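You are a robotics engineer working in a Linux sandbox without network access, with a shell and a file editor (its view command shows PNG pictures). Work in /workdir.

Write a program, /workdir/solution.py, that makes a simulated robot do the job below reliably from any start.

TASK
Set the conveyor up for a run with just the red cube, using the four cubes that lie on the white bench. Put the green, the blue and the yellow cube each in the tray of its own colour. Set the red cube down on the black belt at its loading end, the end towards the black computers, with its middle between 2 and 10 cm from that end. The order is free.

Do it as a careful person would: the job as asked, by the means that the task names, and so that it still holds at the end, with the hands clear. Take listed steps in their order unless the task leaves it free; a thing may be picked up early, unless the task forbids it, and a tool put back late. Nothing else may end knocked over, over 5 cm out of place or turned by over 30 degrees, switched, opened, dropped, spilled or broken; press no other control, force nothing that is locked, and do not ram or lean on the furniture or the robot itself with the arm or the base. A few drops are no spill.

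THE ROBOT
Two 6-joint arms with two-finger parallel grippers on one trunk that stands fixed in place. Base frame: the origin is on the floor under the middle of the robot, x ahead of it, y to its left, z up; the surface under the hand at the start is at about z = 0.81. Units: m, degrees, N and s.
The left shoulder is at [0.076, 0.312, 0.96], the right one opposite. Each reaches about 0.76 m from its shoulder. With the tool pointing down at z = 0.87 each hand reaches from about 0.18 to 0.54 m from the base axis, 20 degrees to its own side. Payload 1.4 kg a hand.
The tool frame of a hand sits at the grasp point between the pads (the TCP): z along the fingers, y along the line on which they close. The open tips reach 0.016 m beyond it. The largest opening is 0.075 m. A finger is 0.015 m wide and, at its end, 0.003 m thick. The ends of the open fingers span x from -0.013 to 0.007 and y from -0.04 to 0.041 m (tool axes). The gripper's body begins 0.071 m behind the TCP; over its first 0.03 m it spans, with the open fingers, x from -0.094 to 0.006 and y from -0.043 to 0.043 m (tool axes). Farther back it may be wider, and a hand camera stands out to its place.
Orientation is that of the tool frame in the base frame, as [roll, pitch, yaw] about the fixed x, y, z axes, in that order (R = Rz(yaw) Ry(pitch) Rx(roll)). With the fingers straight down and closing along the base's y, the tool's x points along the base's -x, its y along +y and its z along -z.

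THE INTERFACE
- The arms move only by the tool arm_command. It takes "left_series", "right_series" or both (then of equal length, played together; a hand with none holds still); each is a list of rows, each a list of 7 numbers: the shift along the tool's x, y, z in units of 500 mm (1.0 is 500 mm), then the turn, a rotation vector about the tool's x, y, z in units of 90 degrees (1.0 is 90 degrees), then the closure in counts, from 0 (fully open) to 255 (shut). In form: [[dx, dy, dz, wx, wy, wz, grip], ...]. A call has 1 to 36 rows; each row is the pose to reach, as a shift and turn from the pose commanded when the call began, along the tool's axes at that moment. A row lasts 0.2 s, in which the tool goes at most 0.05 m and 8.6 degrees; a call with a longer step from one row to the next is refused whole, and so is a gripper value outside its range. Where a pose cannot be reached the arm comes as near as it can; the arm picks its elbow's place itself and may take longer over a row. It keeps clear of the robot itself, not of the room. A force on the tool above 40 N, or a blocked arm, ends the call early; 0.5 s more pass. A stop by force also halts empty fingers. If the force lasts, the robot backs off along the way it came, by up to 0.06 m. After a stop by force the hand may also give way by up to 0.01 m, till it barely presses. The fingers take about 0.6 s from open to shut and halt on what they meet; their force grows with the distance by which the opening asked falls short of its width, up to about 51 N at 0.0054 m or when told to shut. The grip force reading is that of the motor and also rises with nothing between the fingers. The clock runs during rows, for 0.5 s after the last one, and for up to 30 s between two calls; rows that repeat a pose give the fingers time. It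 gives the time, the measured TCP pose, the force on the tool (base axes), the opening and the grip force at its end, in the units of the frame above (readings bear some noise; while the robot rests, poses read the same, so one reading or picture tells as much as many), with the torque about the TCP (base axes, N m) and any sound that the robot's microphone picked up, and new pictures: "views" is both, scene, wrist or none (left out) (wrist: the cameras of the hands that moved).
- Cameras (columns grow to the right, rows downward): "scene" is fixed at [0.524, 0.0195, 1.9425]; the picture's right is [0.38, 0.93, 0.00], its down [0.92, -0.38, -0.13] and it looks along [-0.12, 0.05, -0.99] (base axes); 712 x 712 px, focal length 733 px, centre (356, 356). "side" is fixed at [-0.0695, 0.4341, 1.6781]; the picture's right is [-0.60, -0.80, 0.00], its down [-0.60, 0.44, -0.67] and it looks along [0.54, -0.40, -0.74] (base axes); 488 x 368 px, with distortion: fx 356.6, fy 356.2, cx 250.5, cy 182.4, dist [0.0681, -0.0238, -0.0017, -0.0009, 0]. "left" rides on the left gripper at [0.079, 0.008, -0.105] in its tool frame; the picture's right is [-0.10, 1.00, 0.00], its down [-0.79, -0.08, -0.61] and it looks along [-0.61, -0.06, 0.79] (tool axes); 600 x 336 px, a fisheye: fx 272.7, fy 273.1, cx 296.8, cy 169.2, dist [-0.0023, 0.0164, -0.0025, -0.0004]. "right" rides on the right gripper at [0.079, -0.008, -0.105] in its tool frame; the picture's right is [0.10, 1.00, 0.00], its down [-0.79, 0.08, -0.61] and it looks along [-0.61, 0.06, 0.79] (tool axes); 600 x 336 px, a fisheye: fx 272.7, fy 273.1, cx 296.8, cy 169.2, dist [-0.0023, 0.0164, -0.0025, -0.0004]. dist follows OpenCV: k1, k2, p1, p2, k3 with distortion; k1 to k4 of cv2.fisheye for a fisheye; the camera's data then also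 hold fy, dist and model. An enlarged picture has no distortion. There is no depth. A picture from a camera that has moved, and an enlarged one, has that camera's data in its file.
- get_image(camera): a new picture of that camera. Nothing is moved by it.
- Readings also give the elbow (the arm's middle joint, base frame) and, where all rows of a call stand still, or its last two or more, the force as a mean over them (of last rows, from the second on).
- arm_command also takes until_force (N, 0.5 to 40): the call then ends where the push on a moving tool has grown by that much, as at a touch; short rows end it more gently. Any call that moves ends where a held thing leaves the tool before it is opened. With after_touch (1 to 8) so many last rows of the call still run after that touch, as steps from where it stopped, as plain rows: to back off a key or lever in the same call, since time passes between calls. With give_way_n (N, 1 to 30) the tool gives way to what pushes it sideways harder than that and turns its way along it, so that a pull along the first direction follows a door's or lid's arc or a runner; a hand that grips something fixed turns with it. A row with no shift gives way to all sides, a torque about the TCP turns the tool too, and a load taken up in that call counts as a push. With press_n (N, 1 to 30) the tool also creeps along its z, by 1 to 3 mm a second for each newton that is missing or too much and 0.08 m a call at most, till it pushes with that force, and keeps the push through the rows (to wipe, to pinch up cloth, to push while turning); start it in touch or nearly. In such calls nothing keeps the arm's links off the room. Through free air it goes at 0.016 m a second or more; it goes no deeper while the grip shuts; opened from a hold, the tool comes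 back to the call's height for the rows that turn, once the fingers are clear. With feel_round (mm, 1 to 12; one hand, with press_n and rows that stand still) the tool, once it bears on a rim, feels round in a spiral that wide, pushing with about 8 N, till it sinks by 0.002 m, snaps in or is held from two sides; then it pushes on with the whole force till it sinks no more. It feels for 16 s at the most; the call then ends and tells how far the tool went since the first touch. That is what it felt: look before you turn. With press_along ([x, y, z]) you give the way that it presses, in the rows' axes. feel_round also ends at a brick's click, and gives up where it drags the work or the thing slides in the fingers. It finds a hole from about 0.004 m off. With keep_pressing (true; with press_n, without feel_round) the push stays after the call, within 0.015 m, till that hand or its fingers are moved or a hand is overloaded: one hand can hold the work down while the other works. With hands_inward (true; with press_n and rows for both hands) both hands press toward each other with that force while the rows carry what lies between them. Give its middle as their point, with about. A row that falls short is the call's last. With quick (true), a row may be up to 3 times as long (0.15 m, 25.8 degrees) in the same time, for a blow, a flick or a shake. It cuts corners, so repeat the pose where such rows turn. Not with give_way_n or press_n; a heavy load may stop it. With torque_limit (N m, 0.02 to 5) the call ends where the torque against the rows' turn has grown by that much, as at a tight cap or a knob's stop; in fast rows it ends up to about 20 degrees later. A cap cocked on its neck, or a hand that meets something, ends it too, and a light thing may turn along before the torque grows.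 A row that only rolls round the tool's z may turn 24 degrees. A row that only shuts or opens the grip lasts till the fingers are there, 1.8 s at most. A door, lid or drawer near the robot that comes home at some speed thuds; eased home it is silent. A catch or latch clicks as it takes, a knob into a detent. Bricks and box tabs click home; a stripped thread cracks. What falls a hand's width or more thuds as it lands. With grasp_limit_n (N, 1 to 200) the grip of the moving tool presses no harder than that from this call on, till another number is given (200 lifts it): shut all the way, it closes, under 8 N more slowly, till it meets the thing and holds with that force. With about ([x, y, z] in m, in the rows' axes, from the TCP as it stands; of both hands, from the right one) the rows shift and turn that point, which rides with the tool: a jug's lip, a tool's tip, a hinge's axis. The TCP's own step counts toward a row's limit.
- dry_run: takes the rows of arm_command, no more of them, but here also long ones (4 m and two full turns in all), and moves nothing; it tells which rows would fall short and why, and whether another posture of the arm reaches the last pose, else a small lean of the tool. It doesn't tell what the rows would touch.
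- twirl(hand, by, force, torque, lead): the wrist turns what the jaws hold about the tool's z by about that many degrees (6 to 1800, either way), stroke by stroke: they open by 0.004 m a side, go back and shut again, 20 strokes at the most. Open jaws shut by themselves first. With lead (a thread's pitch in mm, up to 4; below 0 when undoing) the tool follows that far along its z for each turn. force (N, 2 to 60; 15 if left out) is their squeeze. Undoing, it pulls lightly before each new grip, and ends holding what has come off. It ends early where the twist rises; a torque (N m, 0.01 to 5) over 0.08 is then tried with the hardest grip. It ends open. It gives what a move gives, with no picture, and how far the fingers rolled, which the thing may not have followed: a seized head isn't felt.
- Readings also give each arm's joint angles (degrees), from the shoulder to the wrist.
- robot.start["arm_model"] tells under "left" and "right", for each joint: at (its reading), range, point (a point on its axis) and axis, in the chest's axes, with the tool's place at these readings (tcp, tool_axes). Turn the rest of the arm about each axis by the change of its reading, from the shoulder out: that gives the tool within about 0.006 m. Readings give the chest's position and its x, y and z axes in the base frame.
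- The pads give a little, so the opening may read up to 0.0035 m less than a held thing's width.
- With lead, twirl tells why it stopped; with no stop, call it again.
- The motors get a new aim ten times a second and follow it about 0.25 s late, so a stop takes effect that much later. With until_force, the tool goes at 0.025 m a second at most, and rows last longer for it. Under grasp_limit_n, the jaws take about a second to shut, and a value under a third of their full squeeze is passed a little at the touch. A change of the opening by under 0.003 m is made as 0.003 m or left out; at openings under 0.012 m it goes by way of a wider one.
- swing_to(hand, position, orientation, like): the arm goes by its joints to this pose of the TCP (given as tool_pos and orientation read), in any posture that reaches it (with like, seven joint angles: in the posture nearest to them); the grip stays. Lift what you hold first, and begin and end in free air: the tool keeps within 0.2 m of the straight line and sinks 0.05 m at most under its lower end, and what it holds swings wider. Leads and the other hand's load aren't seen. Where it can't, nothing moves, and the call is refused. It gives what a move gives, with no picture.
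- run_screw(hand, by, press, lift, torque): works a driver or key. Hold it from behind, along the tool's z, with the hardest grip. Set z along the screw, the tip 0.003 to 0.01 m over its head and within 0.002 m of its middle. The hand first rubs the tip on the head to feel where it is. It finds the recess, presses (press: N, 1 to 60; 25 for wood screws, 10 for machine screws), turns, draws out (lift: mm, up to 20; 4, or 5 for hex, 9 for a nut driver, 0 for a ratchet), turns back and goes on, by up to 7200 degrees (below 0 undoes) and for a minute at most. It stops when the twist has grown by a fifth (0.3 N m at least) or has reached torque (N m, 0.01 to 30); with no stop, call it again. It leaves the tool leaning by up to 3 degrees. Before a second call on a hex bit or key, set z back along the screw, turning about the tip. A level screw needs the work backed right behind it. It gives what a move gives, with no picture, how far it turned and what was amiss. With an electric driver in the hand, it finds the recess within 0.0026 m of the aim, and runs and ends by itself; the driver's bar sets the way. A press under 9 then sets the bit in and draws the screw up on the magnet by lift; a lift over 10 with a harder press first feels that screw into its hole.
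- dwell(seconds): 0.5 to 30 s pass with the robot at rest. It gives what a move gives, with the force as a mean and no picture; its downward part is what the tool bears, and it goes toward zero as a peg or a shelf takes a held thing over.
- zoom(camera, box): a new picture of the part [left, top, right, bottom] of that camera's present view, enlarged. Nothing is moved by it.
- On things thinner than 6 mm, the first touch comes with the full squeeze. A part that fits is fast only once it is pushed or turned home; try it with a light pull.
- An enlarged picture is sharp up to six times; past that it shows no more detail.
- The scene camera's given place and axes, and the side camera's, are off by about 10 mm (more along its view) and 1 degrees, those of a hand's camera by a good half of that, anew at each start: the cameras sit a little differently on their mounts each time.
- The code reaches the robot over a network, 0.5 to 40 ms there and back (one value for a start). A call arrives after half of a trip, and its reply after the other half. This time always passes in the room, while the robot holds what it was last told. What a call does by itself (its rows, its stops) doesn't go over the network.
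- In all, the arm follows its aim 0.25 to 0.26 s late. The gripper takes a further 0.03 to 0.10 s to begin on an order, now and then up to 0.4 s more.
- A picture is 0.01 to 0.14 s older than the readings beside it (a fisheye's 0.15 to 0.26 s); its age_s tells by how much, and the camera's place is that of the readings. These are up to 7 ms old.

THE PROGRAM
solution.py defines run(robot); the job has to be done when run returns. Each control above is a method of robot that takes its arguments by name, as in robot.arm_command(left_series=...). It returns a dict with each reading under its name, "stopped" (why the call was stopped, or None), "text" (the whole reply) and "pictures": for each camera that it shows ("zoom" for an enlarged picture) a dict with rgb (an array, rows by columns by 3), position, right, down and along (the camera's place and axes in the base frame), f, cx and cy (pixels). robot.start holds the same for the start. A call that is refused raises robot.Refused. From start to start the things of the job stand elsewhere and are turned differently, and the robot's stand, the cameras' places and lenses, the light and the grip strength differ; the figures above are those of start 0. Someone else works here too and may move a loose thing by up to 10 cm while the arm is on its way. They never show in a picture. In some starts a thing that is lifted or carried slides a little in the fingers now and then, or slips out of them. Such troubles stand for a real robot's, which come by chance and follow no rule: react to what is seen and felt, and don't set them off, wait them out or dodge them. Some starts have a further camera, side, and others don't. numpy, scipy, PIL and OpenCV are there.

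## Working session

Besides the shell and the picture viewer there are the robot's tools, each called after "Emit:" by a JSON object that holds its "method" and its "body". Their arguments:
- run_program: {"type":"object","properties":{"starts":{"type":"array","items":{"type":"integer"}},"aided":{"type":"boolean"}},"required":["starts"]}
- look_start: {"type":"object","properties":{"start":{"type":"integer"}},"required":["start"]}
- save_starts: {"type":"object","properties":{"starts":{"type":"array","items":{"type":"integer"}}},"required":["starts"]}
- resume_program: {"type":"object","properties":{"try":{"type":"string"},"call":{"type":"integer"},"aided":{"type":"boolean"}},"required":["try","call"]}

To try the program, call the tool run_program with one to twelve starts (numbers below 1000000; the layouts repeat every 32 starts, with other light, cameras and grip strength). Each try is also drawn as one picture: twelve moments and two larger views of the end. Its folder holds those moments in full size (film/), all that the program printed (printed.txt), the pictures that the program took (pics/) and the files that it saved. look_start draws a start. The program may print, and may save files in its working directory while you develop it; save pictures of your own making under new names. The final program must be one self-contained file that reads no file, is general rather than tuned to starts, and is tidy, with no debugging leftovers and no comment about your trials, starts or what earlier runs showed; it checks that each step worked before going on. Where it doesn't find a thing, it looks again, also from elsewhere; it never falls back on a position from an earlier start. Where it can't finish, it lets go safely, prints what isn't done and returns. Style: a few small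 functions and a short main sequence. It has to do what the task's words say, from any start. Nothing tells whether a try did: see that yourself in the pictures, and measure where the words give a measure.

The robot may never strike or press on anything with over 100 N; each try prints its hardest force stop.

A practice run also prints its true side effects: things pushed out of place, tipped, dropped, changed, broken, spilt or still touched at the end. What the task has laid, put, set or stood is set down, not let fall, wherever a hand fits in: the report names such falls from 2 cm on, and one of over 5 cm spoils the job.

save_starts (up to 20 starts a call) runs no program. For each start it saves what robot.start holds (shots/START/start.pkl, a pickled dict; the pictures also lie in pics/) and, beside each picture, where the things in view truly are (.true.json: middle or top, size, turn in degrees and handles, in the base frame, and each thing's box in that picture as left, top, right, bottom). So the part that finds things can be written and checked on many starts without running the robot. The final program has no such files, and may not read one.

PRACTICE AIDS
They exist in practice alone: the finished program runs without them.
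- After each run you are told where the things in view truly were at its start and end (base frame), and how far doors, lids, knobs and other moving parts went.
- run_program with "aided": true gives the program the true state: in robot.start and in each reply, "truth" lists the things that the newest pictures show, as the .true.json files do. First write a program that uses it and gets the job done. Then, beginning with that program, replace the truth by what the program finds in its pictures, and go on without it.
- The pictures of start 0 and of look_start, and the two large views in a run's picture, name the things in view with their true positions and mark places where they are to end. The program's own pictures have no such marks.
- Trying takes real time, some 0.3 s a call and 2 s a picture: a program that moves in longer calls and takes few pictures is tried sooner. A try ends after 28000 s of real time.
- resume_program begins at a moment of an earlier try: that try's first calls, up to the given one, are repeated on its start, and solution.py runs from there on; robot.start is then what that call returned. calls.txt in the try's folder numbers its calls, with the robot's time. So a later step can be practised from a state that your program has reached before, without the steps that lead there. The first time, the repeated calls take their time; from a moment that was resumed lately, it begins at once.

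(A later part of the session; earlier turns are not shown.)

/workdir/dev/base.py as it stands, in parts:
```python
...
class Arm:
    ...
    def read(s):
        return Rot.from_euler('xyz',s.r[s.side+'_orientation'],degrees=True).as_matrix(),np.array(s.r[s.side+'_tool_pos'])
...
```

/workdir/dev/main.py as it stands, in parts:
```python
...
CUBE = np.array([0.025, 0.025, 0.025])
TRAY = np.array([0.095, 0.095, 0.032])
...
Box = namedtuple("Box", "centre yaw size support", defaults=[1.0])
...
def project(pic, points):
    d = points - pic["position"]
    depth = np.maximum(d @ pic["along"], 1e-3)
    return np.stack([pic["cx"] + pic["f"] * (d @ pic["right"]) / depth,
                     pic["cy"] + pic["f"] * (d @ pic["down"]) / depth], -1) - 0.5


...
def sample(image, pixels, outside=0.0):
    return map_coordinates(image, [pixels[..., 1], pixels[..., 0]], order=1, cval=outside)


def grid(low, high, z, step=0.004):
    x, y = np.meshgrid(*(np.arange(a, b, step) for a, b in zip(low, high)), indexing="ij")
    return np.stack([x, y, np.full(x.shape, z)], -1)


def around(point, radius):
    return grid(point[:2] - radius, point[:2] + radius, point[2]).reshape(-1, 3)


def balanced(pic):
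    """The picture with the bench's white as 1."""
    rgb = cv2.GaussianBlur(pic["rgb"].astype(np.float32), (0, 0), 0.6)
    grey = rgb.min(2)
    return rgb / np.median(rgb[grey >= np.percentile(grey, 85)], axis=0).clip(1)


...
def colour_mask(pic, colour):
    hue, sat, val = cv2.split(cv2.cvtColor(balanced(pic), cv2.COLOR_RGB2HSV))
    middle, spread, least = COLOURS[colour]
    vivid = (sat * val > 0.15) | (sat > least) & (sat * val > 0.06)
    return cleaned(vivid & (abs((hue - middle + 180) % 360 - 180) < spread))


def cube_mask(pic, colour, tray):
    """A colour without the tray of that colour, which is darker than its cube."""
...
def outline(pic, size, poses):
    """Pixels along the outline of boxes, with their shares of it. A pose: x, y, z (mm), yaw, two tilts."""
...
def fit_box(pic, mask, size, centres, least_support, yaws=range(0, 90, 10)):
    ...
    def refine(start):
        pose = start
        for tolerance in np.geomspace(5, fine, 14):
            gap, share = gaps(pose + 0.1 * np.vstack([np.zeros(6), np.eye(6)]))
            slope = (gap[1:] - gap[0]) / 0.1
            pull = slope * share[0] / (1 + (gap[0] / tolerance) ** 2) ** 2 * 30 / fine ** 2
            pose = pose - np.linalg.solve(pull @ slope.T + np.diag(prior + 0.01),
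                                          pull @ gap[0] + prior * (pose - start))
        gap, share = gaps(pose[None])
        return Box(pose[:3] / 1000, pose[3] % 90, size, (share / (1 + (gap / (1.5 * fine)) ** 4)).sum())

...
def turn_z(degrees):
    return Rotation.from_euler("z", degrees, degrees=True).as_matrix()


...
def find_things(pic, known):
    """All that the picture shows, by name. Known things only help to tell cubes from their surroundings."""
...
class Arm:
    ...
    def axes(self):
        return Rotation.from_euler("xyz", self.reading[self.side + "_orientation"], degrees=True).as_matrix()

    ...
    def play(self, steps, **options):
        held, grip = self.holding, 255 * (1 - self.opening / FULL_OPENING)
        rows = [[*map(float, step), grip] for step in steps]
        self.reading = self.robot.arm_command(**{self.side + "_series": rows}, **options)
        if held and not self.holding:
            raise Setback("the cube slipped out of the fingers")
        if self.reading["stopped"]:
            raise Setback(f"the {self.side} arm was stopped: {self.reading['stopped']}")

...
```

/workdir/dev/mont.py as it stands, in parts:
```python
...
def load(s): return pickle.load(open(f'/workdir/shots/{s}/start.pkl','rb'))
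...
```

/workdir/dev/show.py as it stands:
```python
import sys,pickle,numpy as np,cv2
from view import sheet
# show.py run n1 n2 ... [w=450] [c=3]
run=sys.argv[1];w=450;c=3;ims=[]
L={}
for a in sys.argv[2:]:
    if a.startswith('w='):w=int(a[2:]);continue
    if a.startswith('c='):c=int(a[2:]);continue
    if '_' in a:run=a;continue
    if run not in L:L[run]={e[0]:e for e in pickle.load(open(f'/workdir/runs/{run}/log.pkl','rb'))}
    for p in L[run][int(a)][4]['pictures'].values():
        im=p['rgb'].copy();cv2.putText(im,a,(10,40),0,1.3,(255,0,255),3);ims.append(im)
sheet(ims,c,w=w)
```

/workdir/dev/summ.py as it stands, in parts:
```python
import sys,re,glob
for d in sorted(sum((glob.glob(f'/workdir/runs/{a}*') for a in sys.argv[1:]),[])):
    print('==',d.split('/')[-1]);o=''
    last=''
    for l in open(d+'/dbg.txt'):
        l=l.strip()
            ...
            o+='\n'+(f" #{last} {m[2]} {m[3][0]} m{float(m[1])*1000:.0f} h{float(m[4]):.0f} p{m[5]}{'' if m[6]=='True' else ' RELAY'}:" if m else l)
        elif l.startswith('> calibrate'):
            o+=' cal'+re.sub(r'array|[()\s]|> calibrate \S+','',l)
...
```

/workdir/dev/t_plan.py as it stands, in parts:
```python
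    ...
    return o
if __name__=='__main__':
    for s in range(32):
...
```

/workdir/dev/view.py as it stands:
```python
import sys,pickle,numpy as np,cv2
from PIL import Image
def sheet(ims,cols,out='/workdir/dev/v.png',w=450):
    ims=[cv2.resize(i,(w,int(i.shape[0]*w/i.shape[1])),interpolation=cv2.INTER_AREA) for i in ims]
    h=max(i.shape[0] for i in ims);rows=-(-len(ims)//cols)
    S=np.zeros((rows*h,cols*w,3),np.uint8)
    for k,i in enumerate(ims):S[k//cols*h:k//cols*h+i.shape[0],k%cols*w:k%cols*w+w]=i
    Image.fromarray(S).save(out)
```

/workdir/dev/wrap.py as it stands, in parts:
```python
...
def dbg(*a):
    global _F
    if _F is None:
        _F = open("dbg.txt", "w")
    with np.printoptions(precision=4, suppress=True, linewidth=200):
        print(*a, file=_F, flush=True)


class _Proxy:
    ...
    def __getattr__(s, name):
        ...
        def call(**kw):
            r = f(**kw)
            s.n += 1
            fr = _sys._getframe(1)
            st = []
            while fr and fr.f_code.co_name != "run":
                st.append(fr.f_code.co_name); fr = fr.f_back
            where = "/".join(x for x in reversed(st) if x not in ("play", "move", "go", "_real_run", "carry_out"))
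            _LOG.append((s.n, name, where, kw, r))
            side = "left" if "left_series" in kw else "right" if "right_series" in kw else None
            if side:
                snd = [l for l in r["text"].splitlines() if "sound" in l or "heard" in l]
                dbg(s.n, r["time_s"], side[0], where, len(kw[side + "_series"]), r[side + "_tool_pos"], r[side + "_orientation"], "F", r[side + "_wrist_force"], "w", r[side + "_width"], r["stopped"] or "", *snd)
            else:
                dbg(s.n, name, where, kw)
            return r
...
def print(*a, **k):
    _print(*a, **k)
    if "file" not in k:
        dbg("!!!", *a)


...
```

Emit:
{"method": "run_program", "body": {"starts": [3,31,24,21,15,6]}}

```text
start 3: the program ran to its end; ended at 246 s after 120 calls; force stops 0; side effects: none; picture: runs/009_start3/film.png
truly, at the start (base frame, m): yellow cube middle [0.595, 0.253, 0.912], turned 106.0 degrees; yellow tray middle [0.493, 0.253, 0.916], turned 23.0 degrees; blue cube middle [0.593, 0.047, 0.912], turned 58.0 degrees; blue tray middle [0.45, 0.078, 0.916], turned 9.0 degrees; green cube middle [0.597, -0.019, 0.912], turned -157.0 degrees; green tray middle [0.592, -0.162, 0.916], turned -74.0 degrees; red cube middle [0.515, -0.05, 0.912], turned -14.0 degrees; belt loading end top [0.754, 0.003, 0.955], turned -92.0 degrees; stabiliser button middle [0.789, -0.353, 0.879], slid to -0.0 (shut 0.0, open 0.002); corner jig middle [0.814, -0.155, 0.901], turned -90.0 degrees; near computer button middle [0.758, -0.492, 1.048], slid to -0.0 (shut 0.0, open 0.002)
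truly, at the end (base frame, m): yellow cube middle [0.494, 0.253, 0.915], turned 111.0 degrees; yellow tray middle [0.494, 0.253, 0.916], turned 23.0 degrees; blue cube middle [0.455, 0.073, 0.915], turned 96.0 degrees; blue tray middle [0.45, 0.078, 0.916], turned 9.0 degrees; green cube middle [0.598, -0.164, 0.915], turned -167.0 degrees; green tray middle [0.591, -0.162, 0.916], turned -74.0 degrees; red cube middle [0.73, -0.012, 0.967], turned -70.0 degrees; belt loading end top [0.754, 0.003, 0.955], turned -91.0 degrees
truly, parts that move: stabiliser button slides from 0 (shut) to 2 (open) mm: -0 at the start, -0 to -0 on the way, -0 at the end; near computer button slides from 0 (shut) to 2 (open) mm: -0 at the start, -0 to -0 on the way, -0 at the end

start 31: the program ran to its end; ended at 304 s after 149 calls; force stops 0; side effects: none; picture: runs/009_start31/film.png
truly, at the start (base frame, m): yellow cube middle [0.596, 0.236, 0.912], turned -129.0 degrees; yellow tray middle [0.435, 0.333, 0.916], turned 145.0 degrees; blue cube middle [0.588, 0.104, 0.912], turned 93.0 degrees; blue tray middle [0.433, 0.011, 0.916], turned 30.0 degrees; green cube middle [0.591, 0.031, 0.912], turned -94.0 degrees; green tray middle [0.584, -0.121, 0.916], turned -17.0 degrees; red cube middle [0.54, -0.031, 0.912], turned -96.0 degrees; belt loading end top [0.754, 0.053, 0.955], turned -92.0 degrees; near computer button middle [0.758, -0.442, 1.048], slid to -0.0 (shut 0.0, open 0.002); corner jig middle [0.814, -0.105, 0.901], turned -90.0 degrees
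truly, at the end (base frame, m): yellow cube middle [0.436, 0.333, 0.915], turned -123.0 degrees; yellow tray middle [0.435, 0.333, 0.916], turned 145.0 degrees; blue cube middle [0.422, 0.009, 0.915], turned 30.0 degrees; blue tray middle [0.434, 0.011, 0.916], turned 29.0 degrees; green cube middle [0.659, -0.107, 0.915], turned -99.0 degrees; green tray middle [0.656, -0.102, 0.916], turned -15.0 degrees; red cube middle [0.745, 0.03, 0.967], turned -19.0 degrees; belt loading end top [0.754, 0.053, 0.955], turned -91.0 degrees
truly, parts that move: near computer button slides from 0 (shut) to 2 (open) mm: -0 at the start, -0 to -0 on the way, -0 at the end; stabiliser button slides from 0 (shut) to 2 (open) mm: -0 at the start, -0 to -0 on the way, -0 at the end
the green tray has been moved
the hand did not get to the green cube

start 24: the program ran to its end; ended at 245 s after 117 calls; force stops 0; side effects: none; picture: runs/009_start24/film.png
truly, at the start (base frame, m): yellow cube middle [0.584, 0.125, 0.912], turned -66.0 degrees; yellow tray middle [0.467, 0.304, 0.916], turned -38.0 degrees; blue cube middle [0.569, -0.018, 0.912], turned 35.0 degrees; blue tray middle [0.475, 0.036, 0.916], turned -110.0 degrees; green cube middle [0.551, -0.074, 0.912], turned -16.0 degrees; green tray middle [0.6, -0.153, 0.916], turned 179.0 degrees; red cube middle [0.492, -0.1, 0.912], turned -30.0 degrees; belt loading end top [0.754, -0.047, 0.955], turned -92.0 degrees
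truly, at the end (base frame, m): yellow cube middle [0.469, 0.306, 0.915], turned -128.0 degrees; yellow tray middle [0.467, 0.304, 0.916], turned -38.0 degrees; blue cube middle [0.476, 0.038, 0.915], turned 70.0 degrees; blue tray middle [0.476, 0.037, 0.916], turned -110.0 degrees; green cube middle [0.603, -0.152, 0.915], turned -90.0 degrees; green tray middle [0.6, -0.153, 0.916], turned 178.0 degrees; red cube middle [0.737, -0.064, 0.967], turned -62.0 degrees; belt loading end top [0.754, -0.047, 0.955], turned -91.0 degrees
truly, parts that move: stabiliser button slides from 0 (shut) to 2 (open) mm: -0 at the start, -0 to -0 on the way, -0 at the end; near computer button slides from 0 (shut) to 2 (open) mm: -0 at the start, -0 to -0 on the way, -0 at the end

start 21: the program ran to its end; ended at 248 s after 120 calls; force stops 0; side effects: none; picture: runs/009_start21/film.png
truly, at the start (base frame, m): yellow cube middle [0.584, 0.223, 0.912], turned -151.0 degrees; yellow tray middle [0.494, 0.357, 0.916], turned 147.0 degrees; blue cube middle [0.591, 0.173, 0.912], turned 95.0 degrees; blue tray middle [0.496, 0.213, 0.916], turned 107.0 degrees; green cube middle [0.592, 0.086, 0.912], turned -10.0 degrees; green tray middle [0.467, -0.106, 0.916], turned -106.0 degrees; red cube middle [0.509, 0.042, 0.912], turned 137.0 degrees; belt loading end top [0.754, 0.053, 0.955], turned -92.0 degrees; stabiliser button middle [0.789, -0.303, 0.879], slid to -0.0 (shut 0.0, open 0.002); near computer button middle [0.758, -0.442, 1.048], slid to -0.0 (shut 0.0, open 0.002); corner jig middle [0.814, -0.105, 0.901], turned -90.0 degrees
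truly, at the end (base frame, m): yellow cube middle [0.483, 0.357, 0.915], turned 145.0 degrees; yellow tray middle [0.492, 0.351, 0.916], turned 147.0 degrees; blue cube middle [0.5, 0.212, 0.915], turned 102.0 degrees; blue tray middle [0.496, 0.213, 0.916], turned 107.0 degrees; green cube middle [0.469, -0.108, 0.915], turned -23.0 degrees; green tray middle [0.467, -0.106, 0.916], turned -106.0 degrees; red cube middle [0.741, 0.028, 0.967], turned 158.0 degrees; belt loading end top [0.754, 0.053, 0.955], turned -91.0 degrees
truly, parts that move: stabiliser button slides from 0 (shut) to 2 (open) mm: -0 at the start, -0 to -0 on the way, -0 at the end; near computer button slides from 0 (shut) to 2 (open) mm: -0 at the start, -0 to -0 on the way, -0 at the end

start 15: the program ran to its end; ended at 393 s after 193 calls; force stops 0; side effects: none; picture: runs/009_start15/film.png
truly, at the start (base frame, m): yellow cube middle [0.58, 0.19, 0.912], turned -90.0 degrees; yellow tray middle [0.585, 0.288, 0.916], turned 151.0 degrees; blue cube middle [0.562, 0.134, 0.912], turned 102.0 degrees; blue tray middle [0.419, 0.115, 0.916], turned -138.0 degrees; green cube middle [0.602, -0.021, 0.912], turned -35.0 degrees; green tray middle [0.513, -0.173, 0.916], turned -20.0 degrees; red cube middle [0.526, -0.058, 0.912], turned 123.0 degrees; belt loading end top [0.754, 0.003, 0.955], turned -92.0 degrees; stabiliser button middle [0.789, -0.353, 0.879], slid to -0.0 (shut 0.0, open 0.002); corner jig middle [0.814, -0.155, 0.901], turned -90.0 degrees; near computer button middle [0.758, -0.492, 1.048], slid to -0.0 (shut 0.0, open 0.002)
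truly, at the end (base frame, m): yellow cube middle [0.592, 0.29, 0.915], turned -122.0 degrees; yellow tray middle [0.587, 0.288, 0.916], turned 151.0 degrees; blue cube middle [0.42, 0.118, 0.915], turned 38.0 degrees; blue tray middle [0.419, 0.115, 0.916], turned -138.0 degrees; green cube middle [0.519, -0.18, 0.915], turned -26.0 degrees; green tray middle [0.516, -0.176, 0.916], turned -19.0 degrees; red cube middle [0.741, -0.014, 0.967], turned 113.0 degrees; belt loading end top [0.754, 0.003, 0.955], turned -91.0 degrees
truly, parts that move: stabiliser button slides from 0 (shut) to 2 (open) mm: -0 at the start, -0 to -0 on the way, -0 at the end; near computer button slides from 0 (shut) to 2 (open) mm: -0 at the start, -0 to -0 on the way, -0 at the end
NOT DONE: the yellow cube is not seen at its goal, the yellow tray
NOT DONE: the green cube is not seen at its goal, the green tray

start 6: the program ran to its end; ended at 445 s after 221 calls; force stops 0; side effects: none; picture: runs/009_start6/film.png
truly, at the start (base frame, m): yellow cube middle [0.595, 0.198, 0.912], turned 132.0 degrees; yellow tray middle [0.497, 0.331, 0.916], turned 73.0 degrees; blue cube middle [0.598, 0.119, 0.912], turned -154.0 degrees; blue tray middle [0.455, 0.175, 0.916], turned -144.0 degrees; green cube middle [0.59, 0.072, 0.912], turned 77.0 degrees; green tray middle [0.431, -0.094, 0.916], turned 57.0 degrees; red cube middle [0.526, 0.037, 0.912], turned 142.0 degrees; belt loading end top [0.754, 0.053, 0.955], turned -92.0 degrees; stabiliser button middle [0.789, -0.303, 0.879], slid to -0.0 (shut 0.0, open 0.002); near computer button middle [0.758, -0.442, 1.048], slid to -0.0 (shut 0.0, open 0.002); corner jig middle [0.814, -0.105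, 0.901], turned -90.0 degrees
truly, at the end (base frame, m): yellow cube middle [0.5, 0.329, 0.915], turned 165.0 degrees; yellow tray middle [0.498, 0.331, 0.916], turned 73.0 degrees; blue cube middle [0.455, 0.173, 0.915], turned -144.0 degrees; blue tray middle [0.455, 0.175, 0.916], turned -144.0 degrees; green cube middle [0.43, -0.098, 0.915], turned 56.0 degrees; green tray middle [0.432, -0.095, 0.916], turned 57.0 degrees; red cube middle [0.741, 0.024, 0.967], turned 157.0 degrees; belt loading end top [0.754, 0.053, 0.955], turned -91.0 degrees
truly, parts that move: stabiliser button slides from 0 (shut) to 2 (open) mm: -0 at the start, -0 to -0 on the way, -0 at the end; near computer button slides from 0 (shut) to 2 (open) mm: -0 at the start, -0 to -0 on the way, -0 at the end
NOT DONE: the yellow cube is not seen at its goal, the yellow tray
```

```bash
cd /workdir/dev; python summ.py 009 | cut -c1-230
```

```text
== 009_start15
 calTrue,[0.,-0.017,0.],[-0.0033,0.0041,0.0025] calTrue,[-0.0022,-0.0068,-0.],[0.0064,0.0035,-0.01]
 #16 blue l m18 h10 p64: c1.00(-3,-16,4) c1.00(-3,-14,4) w241 t0.91(-3,-16,2) t0.92(-4,-18,2) TDT p66(1,-1,-4)
 #42 yellow l m16 h-2 p50: c1.00(-6,-16,6) c1.00(-7,-15,6) w241 t1.00(-8,-11,3) t0.93(-8,-15,3) TDT p50(5,-0,-5)
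 #91 red r m14 h33 p42: c1.00(-4,-6,1) c1.00(-3,-6,1) w241 TDT p19(6,2,2)
 #140 green l m13 h-26 p40: c1.00(-4,-18,9) c1.00(-7,-20,8) w244 t1.00(-6,-19,14) t1.00(-5,-18,13) TDT p38(5,-6,3) [#193 NOT DONE: the yellow cube is not seen at its goal, the yellow tray] [#193 NOT DONE: the green cube is not see
== 009_start21
 calTrue,[-0.011,-0.0037,-0.],[0.0019,0.0007,-0.0042] calTrue,[-0.0102,0.0265,-0.],[-0.0032,-0.0036,-0.0013]
 #14 green l m17 h-11 p56: c1.00(-14,-6,0) c1.00(-15,-6,0) w241 t0.92(-16,-9,5) t0.92(-14,-6,4) TDT p56(3,-1,4)
 #40 red l m16 h-43 p42: c1.00(-18,-7,3) c1.00(-18,-7,3) w241 TDT p20(5,-4,-1)
 #69 yellow l m11 h27 p66: c0.90(-12,-1,-2) c0.79(-7,5,-6) w239 t0.88(-18,1,0) t0.92(-19,-2,-1) TDT p66(1,0,-1)
 #93 blue l m18 h5 p64: c0.93(-13,-3,-1) c0.97(-14,-1,-3) w241 t0.92(-14,-2,-0) t0.92(-14,-1,-1) TDT p66(2,-0,1)
== 009_start24
 calTrue,[-0.0171,-0.0017,-0.],[-0.0055,-0.0024,0.0019] calTrue,[-0.0134,0.0008,-0.],[-0.0086,0.004,0.0013]
 #16 blue r m18 h36 p56: c1.00(-15,7,-6) c1.00(-13,8,-5) w242 t0.89(-15,3,-3) t0.93(-13,2,-3) TDT p56(4,3,-2)
 #41 yellow l m17 h24 p56: c1.00(-17,-1,6) c1.00(-16,2,5) w242 t0.88(-12,-0,2) t0.89(-11,-2,0) TDT p66(2,-1,-4)
 #66 red r m16 h59 p42: c1.00(-14,11,-5) c1.00(-13,10,-5) w242 TDT p23(6,2,-1)
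 #93 green r m11 h73 p60: c0.89(-17,10,-3) c1.00(-15,10,-3) w242 t0.89(-14,6,-6) t0.93(-12,6,-7) TDT p62(4,1,0)
== 009_start3
 calTrue,[0.0289,-0.0122,-0.],[-0.0058,0.0033,-0.0033] calTrue,[0.0225,-0.0168,-0.],[0.0001,0.005,-0.0002]
 #16 yellow l m18 h18 p62: c1.00(22,-15,-1) c1.00(22,-15,-1) w24 t0.89(20,-13,-0) t0.92(22,-12,-1) TDT p66(2,0,-1)
 #42 green r m18 h22 p52: c1.00(23,-17,-10) c1.00(26,-14,-8) w24 t0.92(21,-19,-10) t0.96(22,-18,-9) TDT p52(8,2,-2)
 #69 blue l m17 h-32 p54: c1.00(19,-20,-1) c1.00(17,-19,-0) w24 t0.88(21,-14,1) t0.93(22,-14,0) TDT p54(5,-3,-0)
 #95 red r m16 h75 p42: c1.00(20,-11,-8) c1.00(22,-10,-8) w24 TDT p19(3,1,-1)
== 009_start31
 calTrue,[-0.0012,-0.0267,0.],[0.0034,0.0033,-0.0118] calTrue,[-0.011,-0.024,-0.],[0.0066,0.001,0.0006]
 #14 yellow l m18 h-39 p62: c1.00(-1,-18,11) c1.00(6,-20,9) w241 t0.92(-5,-13,6) t0.92(-5,-16,4) TDT p66(2,-1,-8)
 #41 blue l m18 h3 p58: c1.00(1,-27,11) c1.00(-4,-23,0) w241 t0.87(-9,-31,7) t0.92(-10,-30,4) TDT p66(1,-1,-1)
 #73 red l m10 h-89 p38: c0.99(0,-30,14) c1.00(-2,-28,14) w241 [#91 the green tray has been moved] TDT p19(4,-1,9)
 #104 green r m10 h4 p48: c0.98(-2,-23,-11) c0.95(1,-21,-16) [#117 the hand did not get to the green cube]
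 #120 green r m8 h4 p48: c1.00(-4,-24,-10) c1.00(1,-21,-8) w241 t1.00(-5,-26,-8) t1.00(-1,-21,-8) TDT p42(10,4,-5)
== 009_start6
 calTrue,[0.0231,0.0014,-0.],[0.0019,-0.0069,0.0013] calTrue,[0.0148,0.02,-0.],[-0.0093,0.0003,0.0124]
 #14 yellow l m18 h-49 p60: c1.00(23,5,5) c1.00(24,6,3) w242 t0.91(26,10,3) t0.92(26,8,2) TDT p66(3,-0,-3)
 #64 blue l m14 h-64 p52: c1.00(22,2,5) c1.00(22,2,4) w242 t0.91(23,4,2) t0.92(22,3,1) TDT p66(0,-1,-4)
 #113 green l m18 h-12 p56: c1.00(23,2,2) c1.00(25,6,3) w242 t0.92(18,0,3) t0.92(18,1,4) TDT p64(1,-2,1)
 #168 red l m16 h-28 p42: c1.00(21,2,4) c1.00(23,5,4) w24 TDT p20(5,-2,5) [#221 NOT DONE: the yellow cube is not seen at its goal, the yellow tray]
```

```bash
cd /workdir/dev; cat > t_in.py <<'E'
from main import *
import pickle,glob,sys
from view import sheet
ims=[]
for d in sorted(glob.glob('/workdir/runs/009*')):
    L=pickle.load(open(d+'/log.pkl','rb'))
    pic=[e for e in L if e[1]=='get_image'][-1][4]['pictures']['scene']
    w=find_things(pic,{})
    light=np.median(balanced(pic),axis=2)
    for c in ('green','blue','yellow'):
        t=w[c+' tray'];u,v=project(pic,t.centre).astype(int)
        m=cube_mask(pic,c,t);im=pic['rgb'].copy();a=im[v-50:v+50,u-50:u+50].copy();im[m>0]=(255,0,255)
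        ims+=[a,im[v-50:v+50,u-50:u+50]]
        f=sample(light,project(pic,t.centre+grid([-.04,-.04],[.041,.041],0.011,0.002)@turn_z(t.yaw).T))
        print(d[-8:],c,round(float(cv2.blur(f,(7,7)).max()/np.median(f)),2),round(float(w[c+' cube'].support),2) if c+' cube' in w else None,end=' | ')
    print()
sheet(ims,6,w=200)
E
python t_in.py
```

```text
_start15 green 1.68 None | _start15 blue 1.77 0.99 | _start15 yellow 1.66 None | 
_start21 green 1.69 0.99 | _start21 blue 1.78 1.0 | _start21 yellow 1.65 0.98 | 
_start24 green 1.58 0.97 | _start24 blue 1.75 1.0 | _start24 yellow 1.63 1.0 | 
9_start3 green 1.65 0.97 | 9_start3 blue 1.83 1.0 | 9_start3 yellow 1.65 0.99 | 
_start31 green 1.57 0.99 | _start31 blue 1.75 1.0 | _start31 yellow 1.61 0.92 | 
9_start6 green 1.59 1.0 | 9_start6 blue 1.8 0.81 | 9_start6 yellow 1.65 None | 
```

View /workdir/dev/v.png

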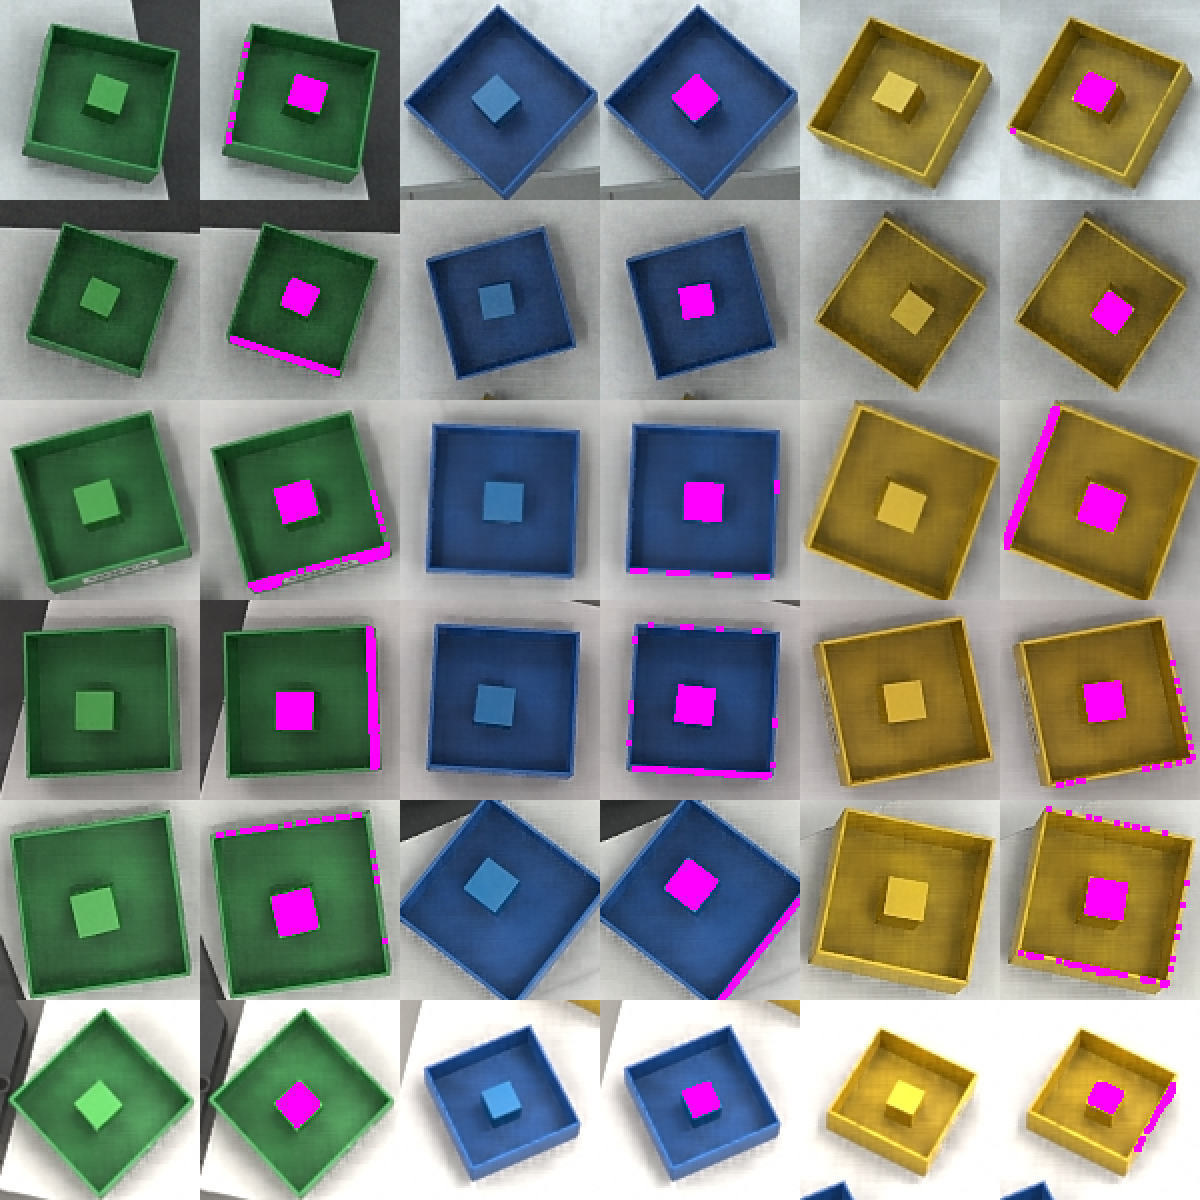

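```bash
cd /workdir/dev; cat > t_low.py <<'E'
from main import *
import pickle,glob,sys,re
from view import sheet
def looks(d):
    """(call, name, pic, centre, yaw, support, shift) of each cube look."""
    L={e[0]:e for e in pickle.load(open(d+'/log.pkl','rb'))};mount={};side=None
    for l in open(d+'/dbg.txt'):
        l=l.strip()
        if l[0].isdigit():
            n=int(l.split()[0]);where=L[n][2]
            if L[n][1]=='arm_command':side='left' if 'left_series' in L[n][3] else 'right';r=L[n][4]
        if l.startswith('> calibrate'):mount[side]=np.array(eval(re.findall(r'array\((.*?)\)',l)[1]))
        m=re.search(r'locate (\w+ \w+) (?:\[(.*?)\] (\d+) s([\d.]+) \[(.*)\]|None)',l)
        if m and 'aim_at' in where:
            pic=dict(L[n][4]['pictures']['zoom']);pic['position']=pic['position']+Rotation.from_euler('xyz',r[side+'_orientation'],degrees=True).as_matrix()@mount[side]
            yield (n,m[1],pic)+((np.array(m[2].split(),float),float(m[3]),float(m[4]),np.array(m[5].split(),float)) if m[2] else (None,0,0,None))
if __name__=='__main__':
    ims=[]
    for d in sorted(sum((glob.glob(f'/workdir/runs/{a}*') for a in sys.argv[2:]),[])):
        for n,name,pic,c,yaw,s,sh in looks(d):
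            if s<(float(sys.argv[1]) if 'cube' in name else 0.8):
                im=pic['rgb'].copy();m=colour_mask(pic,name.split()[0])
                cv2.drawContours(im,cv2.findContours(m,cv2.RETR_LIST,cv2.CHAIN_APPROX_NONE)[0],-1,(255,0,255),2)
                if c is not None:
                    px,w=outline(pic,CUBE if 'cube' in name else TRAY,np.array([[*(c*1000),yaw,0,0]]))
                    for p in px[0][w[0]>0]:cv2.circle(im,tuple(map(int,p)),3,(0,255,255),-1)
                cv2.putText(im,f'{d.split("start")[-1]} #{n} {s}',(10,580),0,1.3,(255,0,0),3);ims.append(im)
    print(len(ims));sheet(ims[:16],4,w=350)
E
python t_low.py 0.985 009
```

```text
7
```

View /workdir/dev/v.png

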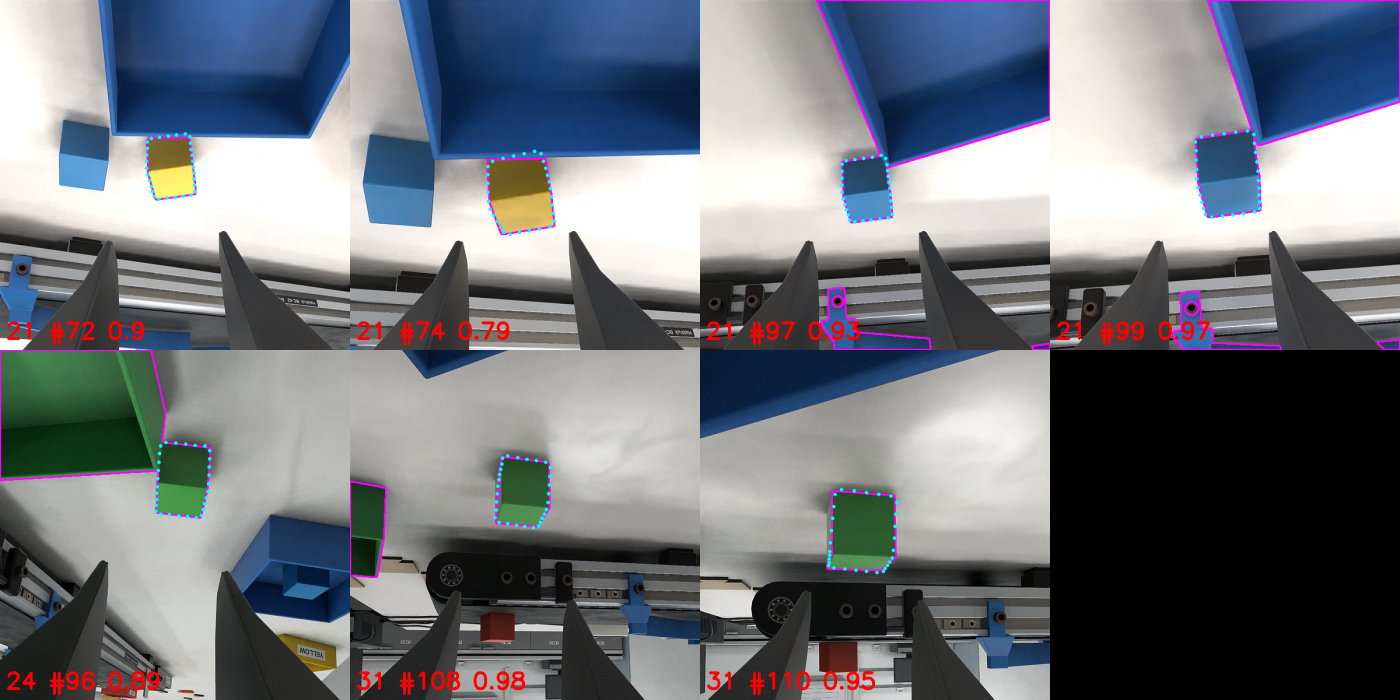

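```bash
cd /workdir/dev; cat > t_fit2.py <<'E'
from t_low import *
import main
np.set_printoptions(precision=1,suppress=True)
src=open('main.py').read()
src=src.replace("return Box(pose[:3] / 1000, pose[3] % 90, size,","print(start[3],pose[:3]-REF,pose[3:],(share / (1 + (gap / (1.5 * fine)) ** 4)).sum().round(3),np.sqrt((share*gap**2).sum()).round(2));return Box(pose[:3] / 1000, pose[3] % 90, size,")
g={};exec(src,g)
for n,name,pic,c,yaw,s,sh in looks('/workdir/runs/009_start31'):
    if name=='green cube':
        g['REF']=(c-sh)*1000;print(n,yaw)
        g['fit_box'](pic,colour_mask(pic,'green'),CUBE,around(c-sh+[-.002,-.023,-.011],0.012),0.5,86+np.arange(-10,11,5))
E
python t_fit2.py; grep "green cube" ../runs/009_start31/dbg.txt | grep find_things | sed 's/.*green cube/green cube/' | cut -c1-50 | uniq | tail -5
```

```text
108 90.0
91.0 [ -2.4 -23.3 -11.2] [89.6 -3.1  0.9] 0.975 0.29
86.0 [ -2.4 -23.3 -11.2] [89.6 -3.1  0.9] 0.975 0.29
96.0 [ -2.4 -23.3 -11.2] [89.6 -3.1  0.9] 0.975 0.29
81.0 [ -2.4 -23.3 -11.2] [89.6 -3.1  0.9] 0.975 0.29
110 1.0
91.0 [  1.1 -21.4 -15.7] [91.2 -4.1  0.9] 0.951 0.35
86.0 [  1.1 -21.4 -15.7] [91.2 -4.1  0.9] 0.951 0.35
96.0 [  1.1 -21.4 -15.7] [91.2 -4.1  0.9] 0.951 0.35
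81.0 [  1.1 -21.4 -15.7] [91.2 -4.1  0.9] 0.951 0.35
123 6.0
96.0 [ -3.7 -23.7 -10.1] [95.8 -4.8  2. ] 1.0 0.09
91.0 [ -3.7 -23.7 -10.1] [95.8 -4.8  2. ] 1.0 0.09
86.0 [ -3.7 -23.7 -10.1] [95.8 -4.8  2. ] 1.0 0.09
81.0 [ -3.5 -23.9 -10.2] [94.3 -5.7  1.6] 0.999 0.11
125 5.0
96.0 [  0.6 -21.4  -8.5] [95.4 -4.6  1.7] 1.0 0.07
91.0 [  0.6 -21.4  -8.5] [95.4 -4.6  1.7] 1.0 0.07
86.0 [  0.6 -21.4  -8.5] [95.4 -4.6  1.7] 1.0 0.07
81.0 [  0.6 -21.4  -8.5] [95.4 -4.6  1.7] 1.0 0.07
green cube [0.6005 0.0458 0.9125] 86 s1.00; blue c
green cube [0.6006 0.0459 0.9125] 86 s1.00
green cube [0.6001 0.0373 0.9125] 4 s1.00; blue cu
green cube [0.6012 0.0374 0.9125] 4 s0.99
green cube [ 0.6683 -0.092   0.9125] 80 s0.99; blu
```

```bash
cd /workdir/dev; sed -n '/^104 /,/^133 /p' ../runs/009_start31/dbg.txt | grep -v "get_image\|zoom\|find_things" | cut -c1-150; python show.py 009_start31 104 108 110 125 c=4 w=380
```

```text
   > plan 0.0s Move(margin=np.float64(0.010365692971222728), colour='green', side='right', pick=Pose(margin=np.float64(0.008691911679069913), heading=
105 222.0 r pick/go_over 36 [0.5571, 0.0143, 1.0019] [179.7, 44.1, -176.3] F [0.9, 0.5, 2.5] w 0.0441 
106 223.3 r pick/go_over 4 [0.5534, 0.0173, 0.9843] [-179.3, 42.5, -174.8] F [-0.8, -0.5, -0.1] w 0.0441 
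   > locate green cube [0.5981 0.0224 0.9013] 90 s0.98 [-0.0024 -0.0234 -0.0112]
109 226.6 r pick/go_over 10 [0.5894, 0.0261, 0.9396] [-179.8, 45.0, -175.2] F [2.5, 2.1, 0.3] w 0.0441 
   > locate green cube [0.6018 0.0244 0.8968] 1 s0.95 [ 0.0012 -0.0214 -0.0157]
111 228.5 r pick/go_over 7 [0.5959, 0.0234, 0.9375] [-179.9, 45.6, -175.5] F [-3.9, -1.9, -0.3] w 0.0441 
112 230.2 r pick/go_over 6 [0.5969, 0.0241, 0.922] [-179.8, 44.7, -175.3] F [-4.6, -2.6, -1.2] w 0.0441 
113 231.8 r pick/go_over 5 [0.5982, 0.025, 0.9266] [179.8, 45.2, -175.5] F [9.2, 6.2, 0.2] w 0.0441 
114 234.1 r pick/go_over 9 [0.5956, 0.0243, 0.9116] [179.9, 43.3, -175.9] F [3.9, 3.7, 2.3] w 0.0441 
115 235.6 r pick/go_over 5 [0.5949, 0.0241, 0.9111] [179.4, 43.6, -176.1] F [-6.9, -3.5, 0.3] w 0.0441 
116 237.1 r pick/go_over 5 [0.5988, 0.0272, 0.9116] [178.7, 43.8, -176.1] F [2.9, 3.2, 3.0] w 0.0441 
117 238.6 r pick/go_over 5 [0.5929, 0.0224, 0.8954] [-179.0, 41.0, -174.8] F [2.3, 3.0, 2.7] w 0.0441 
!!! the hand did not get to the green cube
118 241.7 r park/rise 13 [0.5954, 0.0176, 0.9894] [-179.8, 50.7, -175.6] F [-10.2, -8.4, -2.4] w 0.0441 
119 247.7 r park 27 [0.1985, -0.5465, 1.0316] [-179.6, 20.6, 120.2] F [-2.2, 4.3, -3.9] w 0.0751 
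   > plan 0.0s Move(margin=np.float64(0.007911008905880307), colour='green', side='right', pick=Pose(margin=np.float64(0.005628085836370213), heading=
121 256.6 r pick/go_over 36 [0.5682, 0.0108, 0.9835] [178.8, 43.3, -177.4] F [6.5, 3.9, 1.4] w 0.0441 
   > locate green cube [0.5965 0.0134 0.9024] 6 s1.00 [-0.0036 -0.0238 -0.0101]
124 259.6 r pick/go_over 9 [0.5863, 0.0149, 0.9494] [-179.8, 43.8, -175.4] F [-0.1, -0.2, 0.8] w 0.0441 
   > locate green cube [0.6007 0.0159 0.904 ] 5 s1.00 [ 0.0006 -0.0214 -0.0085]
126 261.8 r pick/go_over 8 [0.5941, 0.0161, 0.9294] [-179.7, 44.2, -175.7] F [-8.9, -6.4, -3.5] w 0.0441 
127 263.3 r pick/go_over 5 [0.5961, 0.0162, 0.9345] [-179.7, 44.2, -175.8] F [4.1, 3.5, -0.1] w 0.0441 
128 265.6 r pick/go_over 9 [0.5947, 0.0132, 0.9155] [-179.8, 43.2, -176.1] F [-4.9, -3.4, -0.6] w 0.0441 
129 266.9 r pick/go_over 4 [0.5975, 0.0161, 0.9181] [179.7, 43.1, -176.1] F [1.6, 1.6, 1.4] w 0.0441 
130 268.5 r pick/go_over 5 [0.5957, 0.0157, 0.9118] [179.9, 42.5, -176.4] F [-3.2, -1.7, -0.1] w 0.0441 
131 269.8 r pick/set_opening 3 [0.5954, 0.0157, 0.9117] [179.9, 42.5, -176.4] F [-3.3, -2.4, -0.9] w 0.0241 
132 272.5 r pick/go_over 11 [0.5952, 0.0138, 0.9689] [-179.6, 47.8, -175.9] F [3.8, 2.1, -0.2] w 0.0241 
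133 274.0 r pick/go_over 5 [0.5952, 0.0148, 0.9834] [-179.7, 49.3, -175.8] F [0.6, -0.6, -1.6] w 0.0241 
```

View /workdir/dev/v.png

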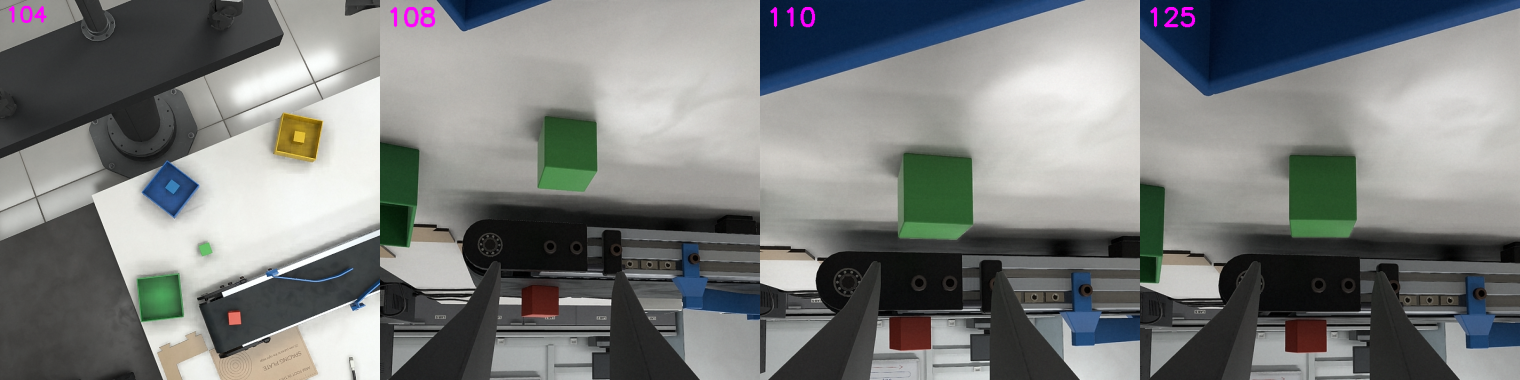

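```bash
cd /workdir/dev; cat > t_fric.py <<'E'
import pickle,glob,sys,numpy as np
from scipy.spatial.transform import Rotation as R
np.set_printoptions(precision=2,suppress=True,linewidth=200)
J6=[0,1,3,4,5,6]
def fk(m,q):
    P=np.array(m['point'],float);A=np.array(m['axis'],float);p=np.array(m['tcp'],float);T=np.array(m['tool_axes']).T
    for j in reversed(J6):
        r=R.from_rotvec(A[j]/np.linalg.norm(A[j])*(q[j]-m['at'][j]),degrees=True).as_matrix()
        p=P[j]+r@(p-P[j]);T=r@T
        P[j+1:]=P[j]+(P[j+1:]-P[j])@r.T;A[j+1:]=A[j+1:]@r.T
    J=np.vstack([np.cross(A[J6],p-P[J6]).T,A[J6].T])
    return p+[0,0,.96],T,J
def data(d):
    s=int(d.split('start')[-1]);st=pickle.load(open(f'/workdir/shots/{s}/start.pkl','rb'))
    L=pickle.load(open(d+'/log.pkl','rb'))
    for side in('left','right'):
        m=st['arm_model'][side]
        pc=np.array(st[side+'_tool_pos']);Tc=R.from_euler('xyz',st[side+'_orientation'],degrees=True).as_matrix();q0=np.array(st[side+'_joint angles'])
        for n,name,where,kw,r in L:
            if side+'_series' not in kw:continue
            row=np.array(kw[side+'_series'][-1]);pc=pc+Tc@row[:3]*.5;Tc=Tc@R.from_rotvec(row[3:6]*90,degrees=True).as_matrix()
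            q=np.array(r[side+'_joint angles']);p=np.array(r[side+'_tool_pos']);T=R.from_euler('xyz',r[side+'_orientation'],degrees=True).as_matrix()
            pf,Tf,J=fk(m,q)
            lag=np.degrees(np.linalg.solve(J,np.r_[pc-p,R.from_matrix(Tc@T.T).as_rotvec()]))
            tau=-J.T@np.r_[r[side+'_wrist_force'],r[side+'_ft_torque']]
            yield side,n,where,(q-q0)[J6],lag,tau,(pf-p)*1000,q[J6],(pc-p)*1000
            q0=q
if __name__=='__main__':
    for side,n,where,dq,lag,tau,e,q,ce in data(sys.argv[1]):
        if side==sys.argv[2] and n<int(sys.argv[3]):print(n,where[-12:].ljust(12),'dq',dq.round(1),'lag',lag,'tau',tau,ce.round(0))
E
python t_fric.py ../runs/009_start24 right 42
```

```text
3 park/rise    dq [  0.1  -3.8 -19.3  23.5   0.2   0.1] lag [ 0.15 -0.45 -0.63  0.58  0.2   0.15] tau [ 0.22 -0.38 -0.37  0.08 -0.11  0.04] [0. 0. 4.]
4 park         dq [-60.5  -9.3  -2.1  -8.8  -0.1  -0.7] lag [-0.45  0.    0.02 -0.64 -0.4  -0.12] tau [-0.37 -0.24 -1.23 -0.97  0.2  -0.07] [ 0. -3.  0.]
10 ate/lookouts dq [ 90.3  28.9 -29.    3.4   1.1   0.8] lag [ 0.31  0.22  0.14 -0.2  -0.24 -0.29] tau [ 0.67 -0.67 -1.6  -1.22 -0.26  0.01] [-1.  3. -2.]
12 ate/lookouts dq [ 14.8   8.8 -12.8   4.3  -0.8  -0.1] lag [ 0.12  0.58 -0.73  0.48 -0.32 -0.1 ] tau [ 0.26 -0.85 -1.93 -1.67 -0.11  0.04] [-1.  2. -1.]
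15 park         dq [-104.4  -37.7   42.6   -8.4    0.3   -0.4] lag [ 0.03  0.66 -0.62 -0.15 -0.06  0.08] tau [-0.08 -0.46 -1.63 -1.14  0.01  0.05] [ 2. -3.  0.]
17 pick/go_over dq [ 86.3  50.8 -57.   -8.3  -4.8  -6.8] lag [ 0.18  0.82 -0.85  0.51 -0.43 -0.24] tau [ 0.18 -1.03 -1.75 -1.66 -0.06 -0.09] [-1.  3. -3.]
20 pick/go_over dq [  1.8  12.  -12.4   1.1   0.1   0.7] lag [ 0.2  -0.24  1.72 -1.23 -0.21  0.17] tau [ 0.56 -0.77 -1.45 -1.66 -0.14  0.03] [-1.  3. -6.]
22 pick/go_over dq [ 0.  -0.8  4.7 -4.   0.   0. ] lag [ 0.17 -0.67  2.75 -1.97  0.11  0.52] tau [-0.06  0.46  0.4   0.23  0.02  0.03] [-1.  2. -7.]
23 pick/go_over dq [ 0.  -2.6 10.7 -8.1  0.2  0.5] lag [ 0.08 -0.06  1.   -1.01  0.05  0.33] tau [ 0.52  0.81  0.64  0.31 -0.07  0.07] [ 0.  1. -4.]
24 pick/go_over dq [ 0.   0.1 -0.2  0.1  0.   0. ] lag [ 0.01 -0.22  0.82 -0.89  0.16  0.24] tau [ 0.37 -0.65 -1.65 -1.69 -0.1   0.06] [ 1.  0. -1.]
25 /set_opening dq [ 0.  -0.1  0.  -0.2  0.   0. ] lag [ 0.04 -0.07  0.53 -0.44  0.05  0.15] tau [-0.    1.11  1.16  0.76  0.01  0.02] [-0.  0. -2.]
26 pick/go_over dq [ -0.2   0.1 -13.9  10.6  -0.3   0. ] lag [-0.01 -0.51  0.1  -0.15 -0.16  0.11] tau [-0.18 -0.13  0.27  0.51  0.01 -0.01] [-0.  0.  5.]
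27 e_up/go_over dq [  4.8 -17.8  27.5  -1.1 -15.  -25.4] lag [ 0.23 -1.01  0.3   0.38 -0.35 -0.49] tau [ 0.59  0.77  1.93  1.76 -0.21  0.19] [-4.  1.  6.]
30 e_up/go_over dq [ 2.6  3.8 -2.9 -1.9  0.6  1.1] lag [ 0.09  0.51 -0.42  0.15 -0.06 -0.13] tau [-0.33 -2.35 -3.96 -3.17  0.04 -0.23] [ 0.  1. -2.]
31 e_up/go_over dq [-0.2  1.9 -1.7  0.7  0.   0. ] lag [ 0.    0.12  0.52 -0.79  0.17  0.25] tau [-0.51 -1.08 -2.02 -1.72  0.14 -0.22] [ 1.  1. -3.]
33 down/go_over dq [-0.1 -0.2  3.6 -3.8  0.   0.3] lag [-0.1  -0.08  0.64 -0.66  0.29  0.07] tau [-0.46  1.03  0.85  0.35  0.19  0.  ] [ 1. -1. -2.]
34 down/go_over dq [-0.1 -0.2  5.6 -4.9  0.3  0. ] lag [-0.19 -0.28  0.34 -0.51  0.08 -0.14] tau [-0.32  0.57  1.07  0.82  0.13  0.06] [ 2. -1.  1.]
35 n/press_down dq [ 0.  -0.5  3.7 -5.1 -0.1  0.1] lag [-0.18  0.07 -3.24  4.57  0.22 -0.25] tau [ 0.37  2.56  2.91  1.62 -0.07  0.12] [-2. -4. 11.]
36 /set_opening dq [0. 0. 0. 0. 0. 0.] lag [-0.18  0.04 -4.07  5.44  0.22 -0.25] tau [0.01 1.47 1.34 0.58 0.04 0.01] [-2. -4. 15.]
37 /set_opening dq [ 0.   0.1 -0.1  0.4  0.  -0.2] lag [-0.16  0.02 -4.02  5.04  0.22 -0.02] tau [-0.19  0.46 -0.04 -0.27  0.13 -0.07] [-1. -3. 16.]
38 lace/go_over dq [ -0.1   0.5 -11.4  12.4   0.1  -0.1] lag [-0.09  1.87 -7.7   6.46  0.09  0.08] tau [-0.85 -1.19 -2.17 -1.79  0.27 -0.2 ] [ 1. -1. 19.]
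39 lace/go_over dq [-1.9 -3.2 -1.   6.  -0.6 -1.7] lag [-0.32  0.55 -7.75  6.38 -0.52 -0.24] tau [-0.12  0.15  1.06  1.18  0.01  0.09] [-0. -2. 31.]
40 park         dq [-94.5 -43.1  44.6   5.5  17.4  30.2] lag [ 0.05  1.3  -6.34  5.22  0.46  0.52] tau [-0.04 -0.4  -1.15 -0.71  0.01  0.06] [-0. -1. 22.]
```

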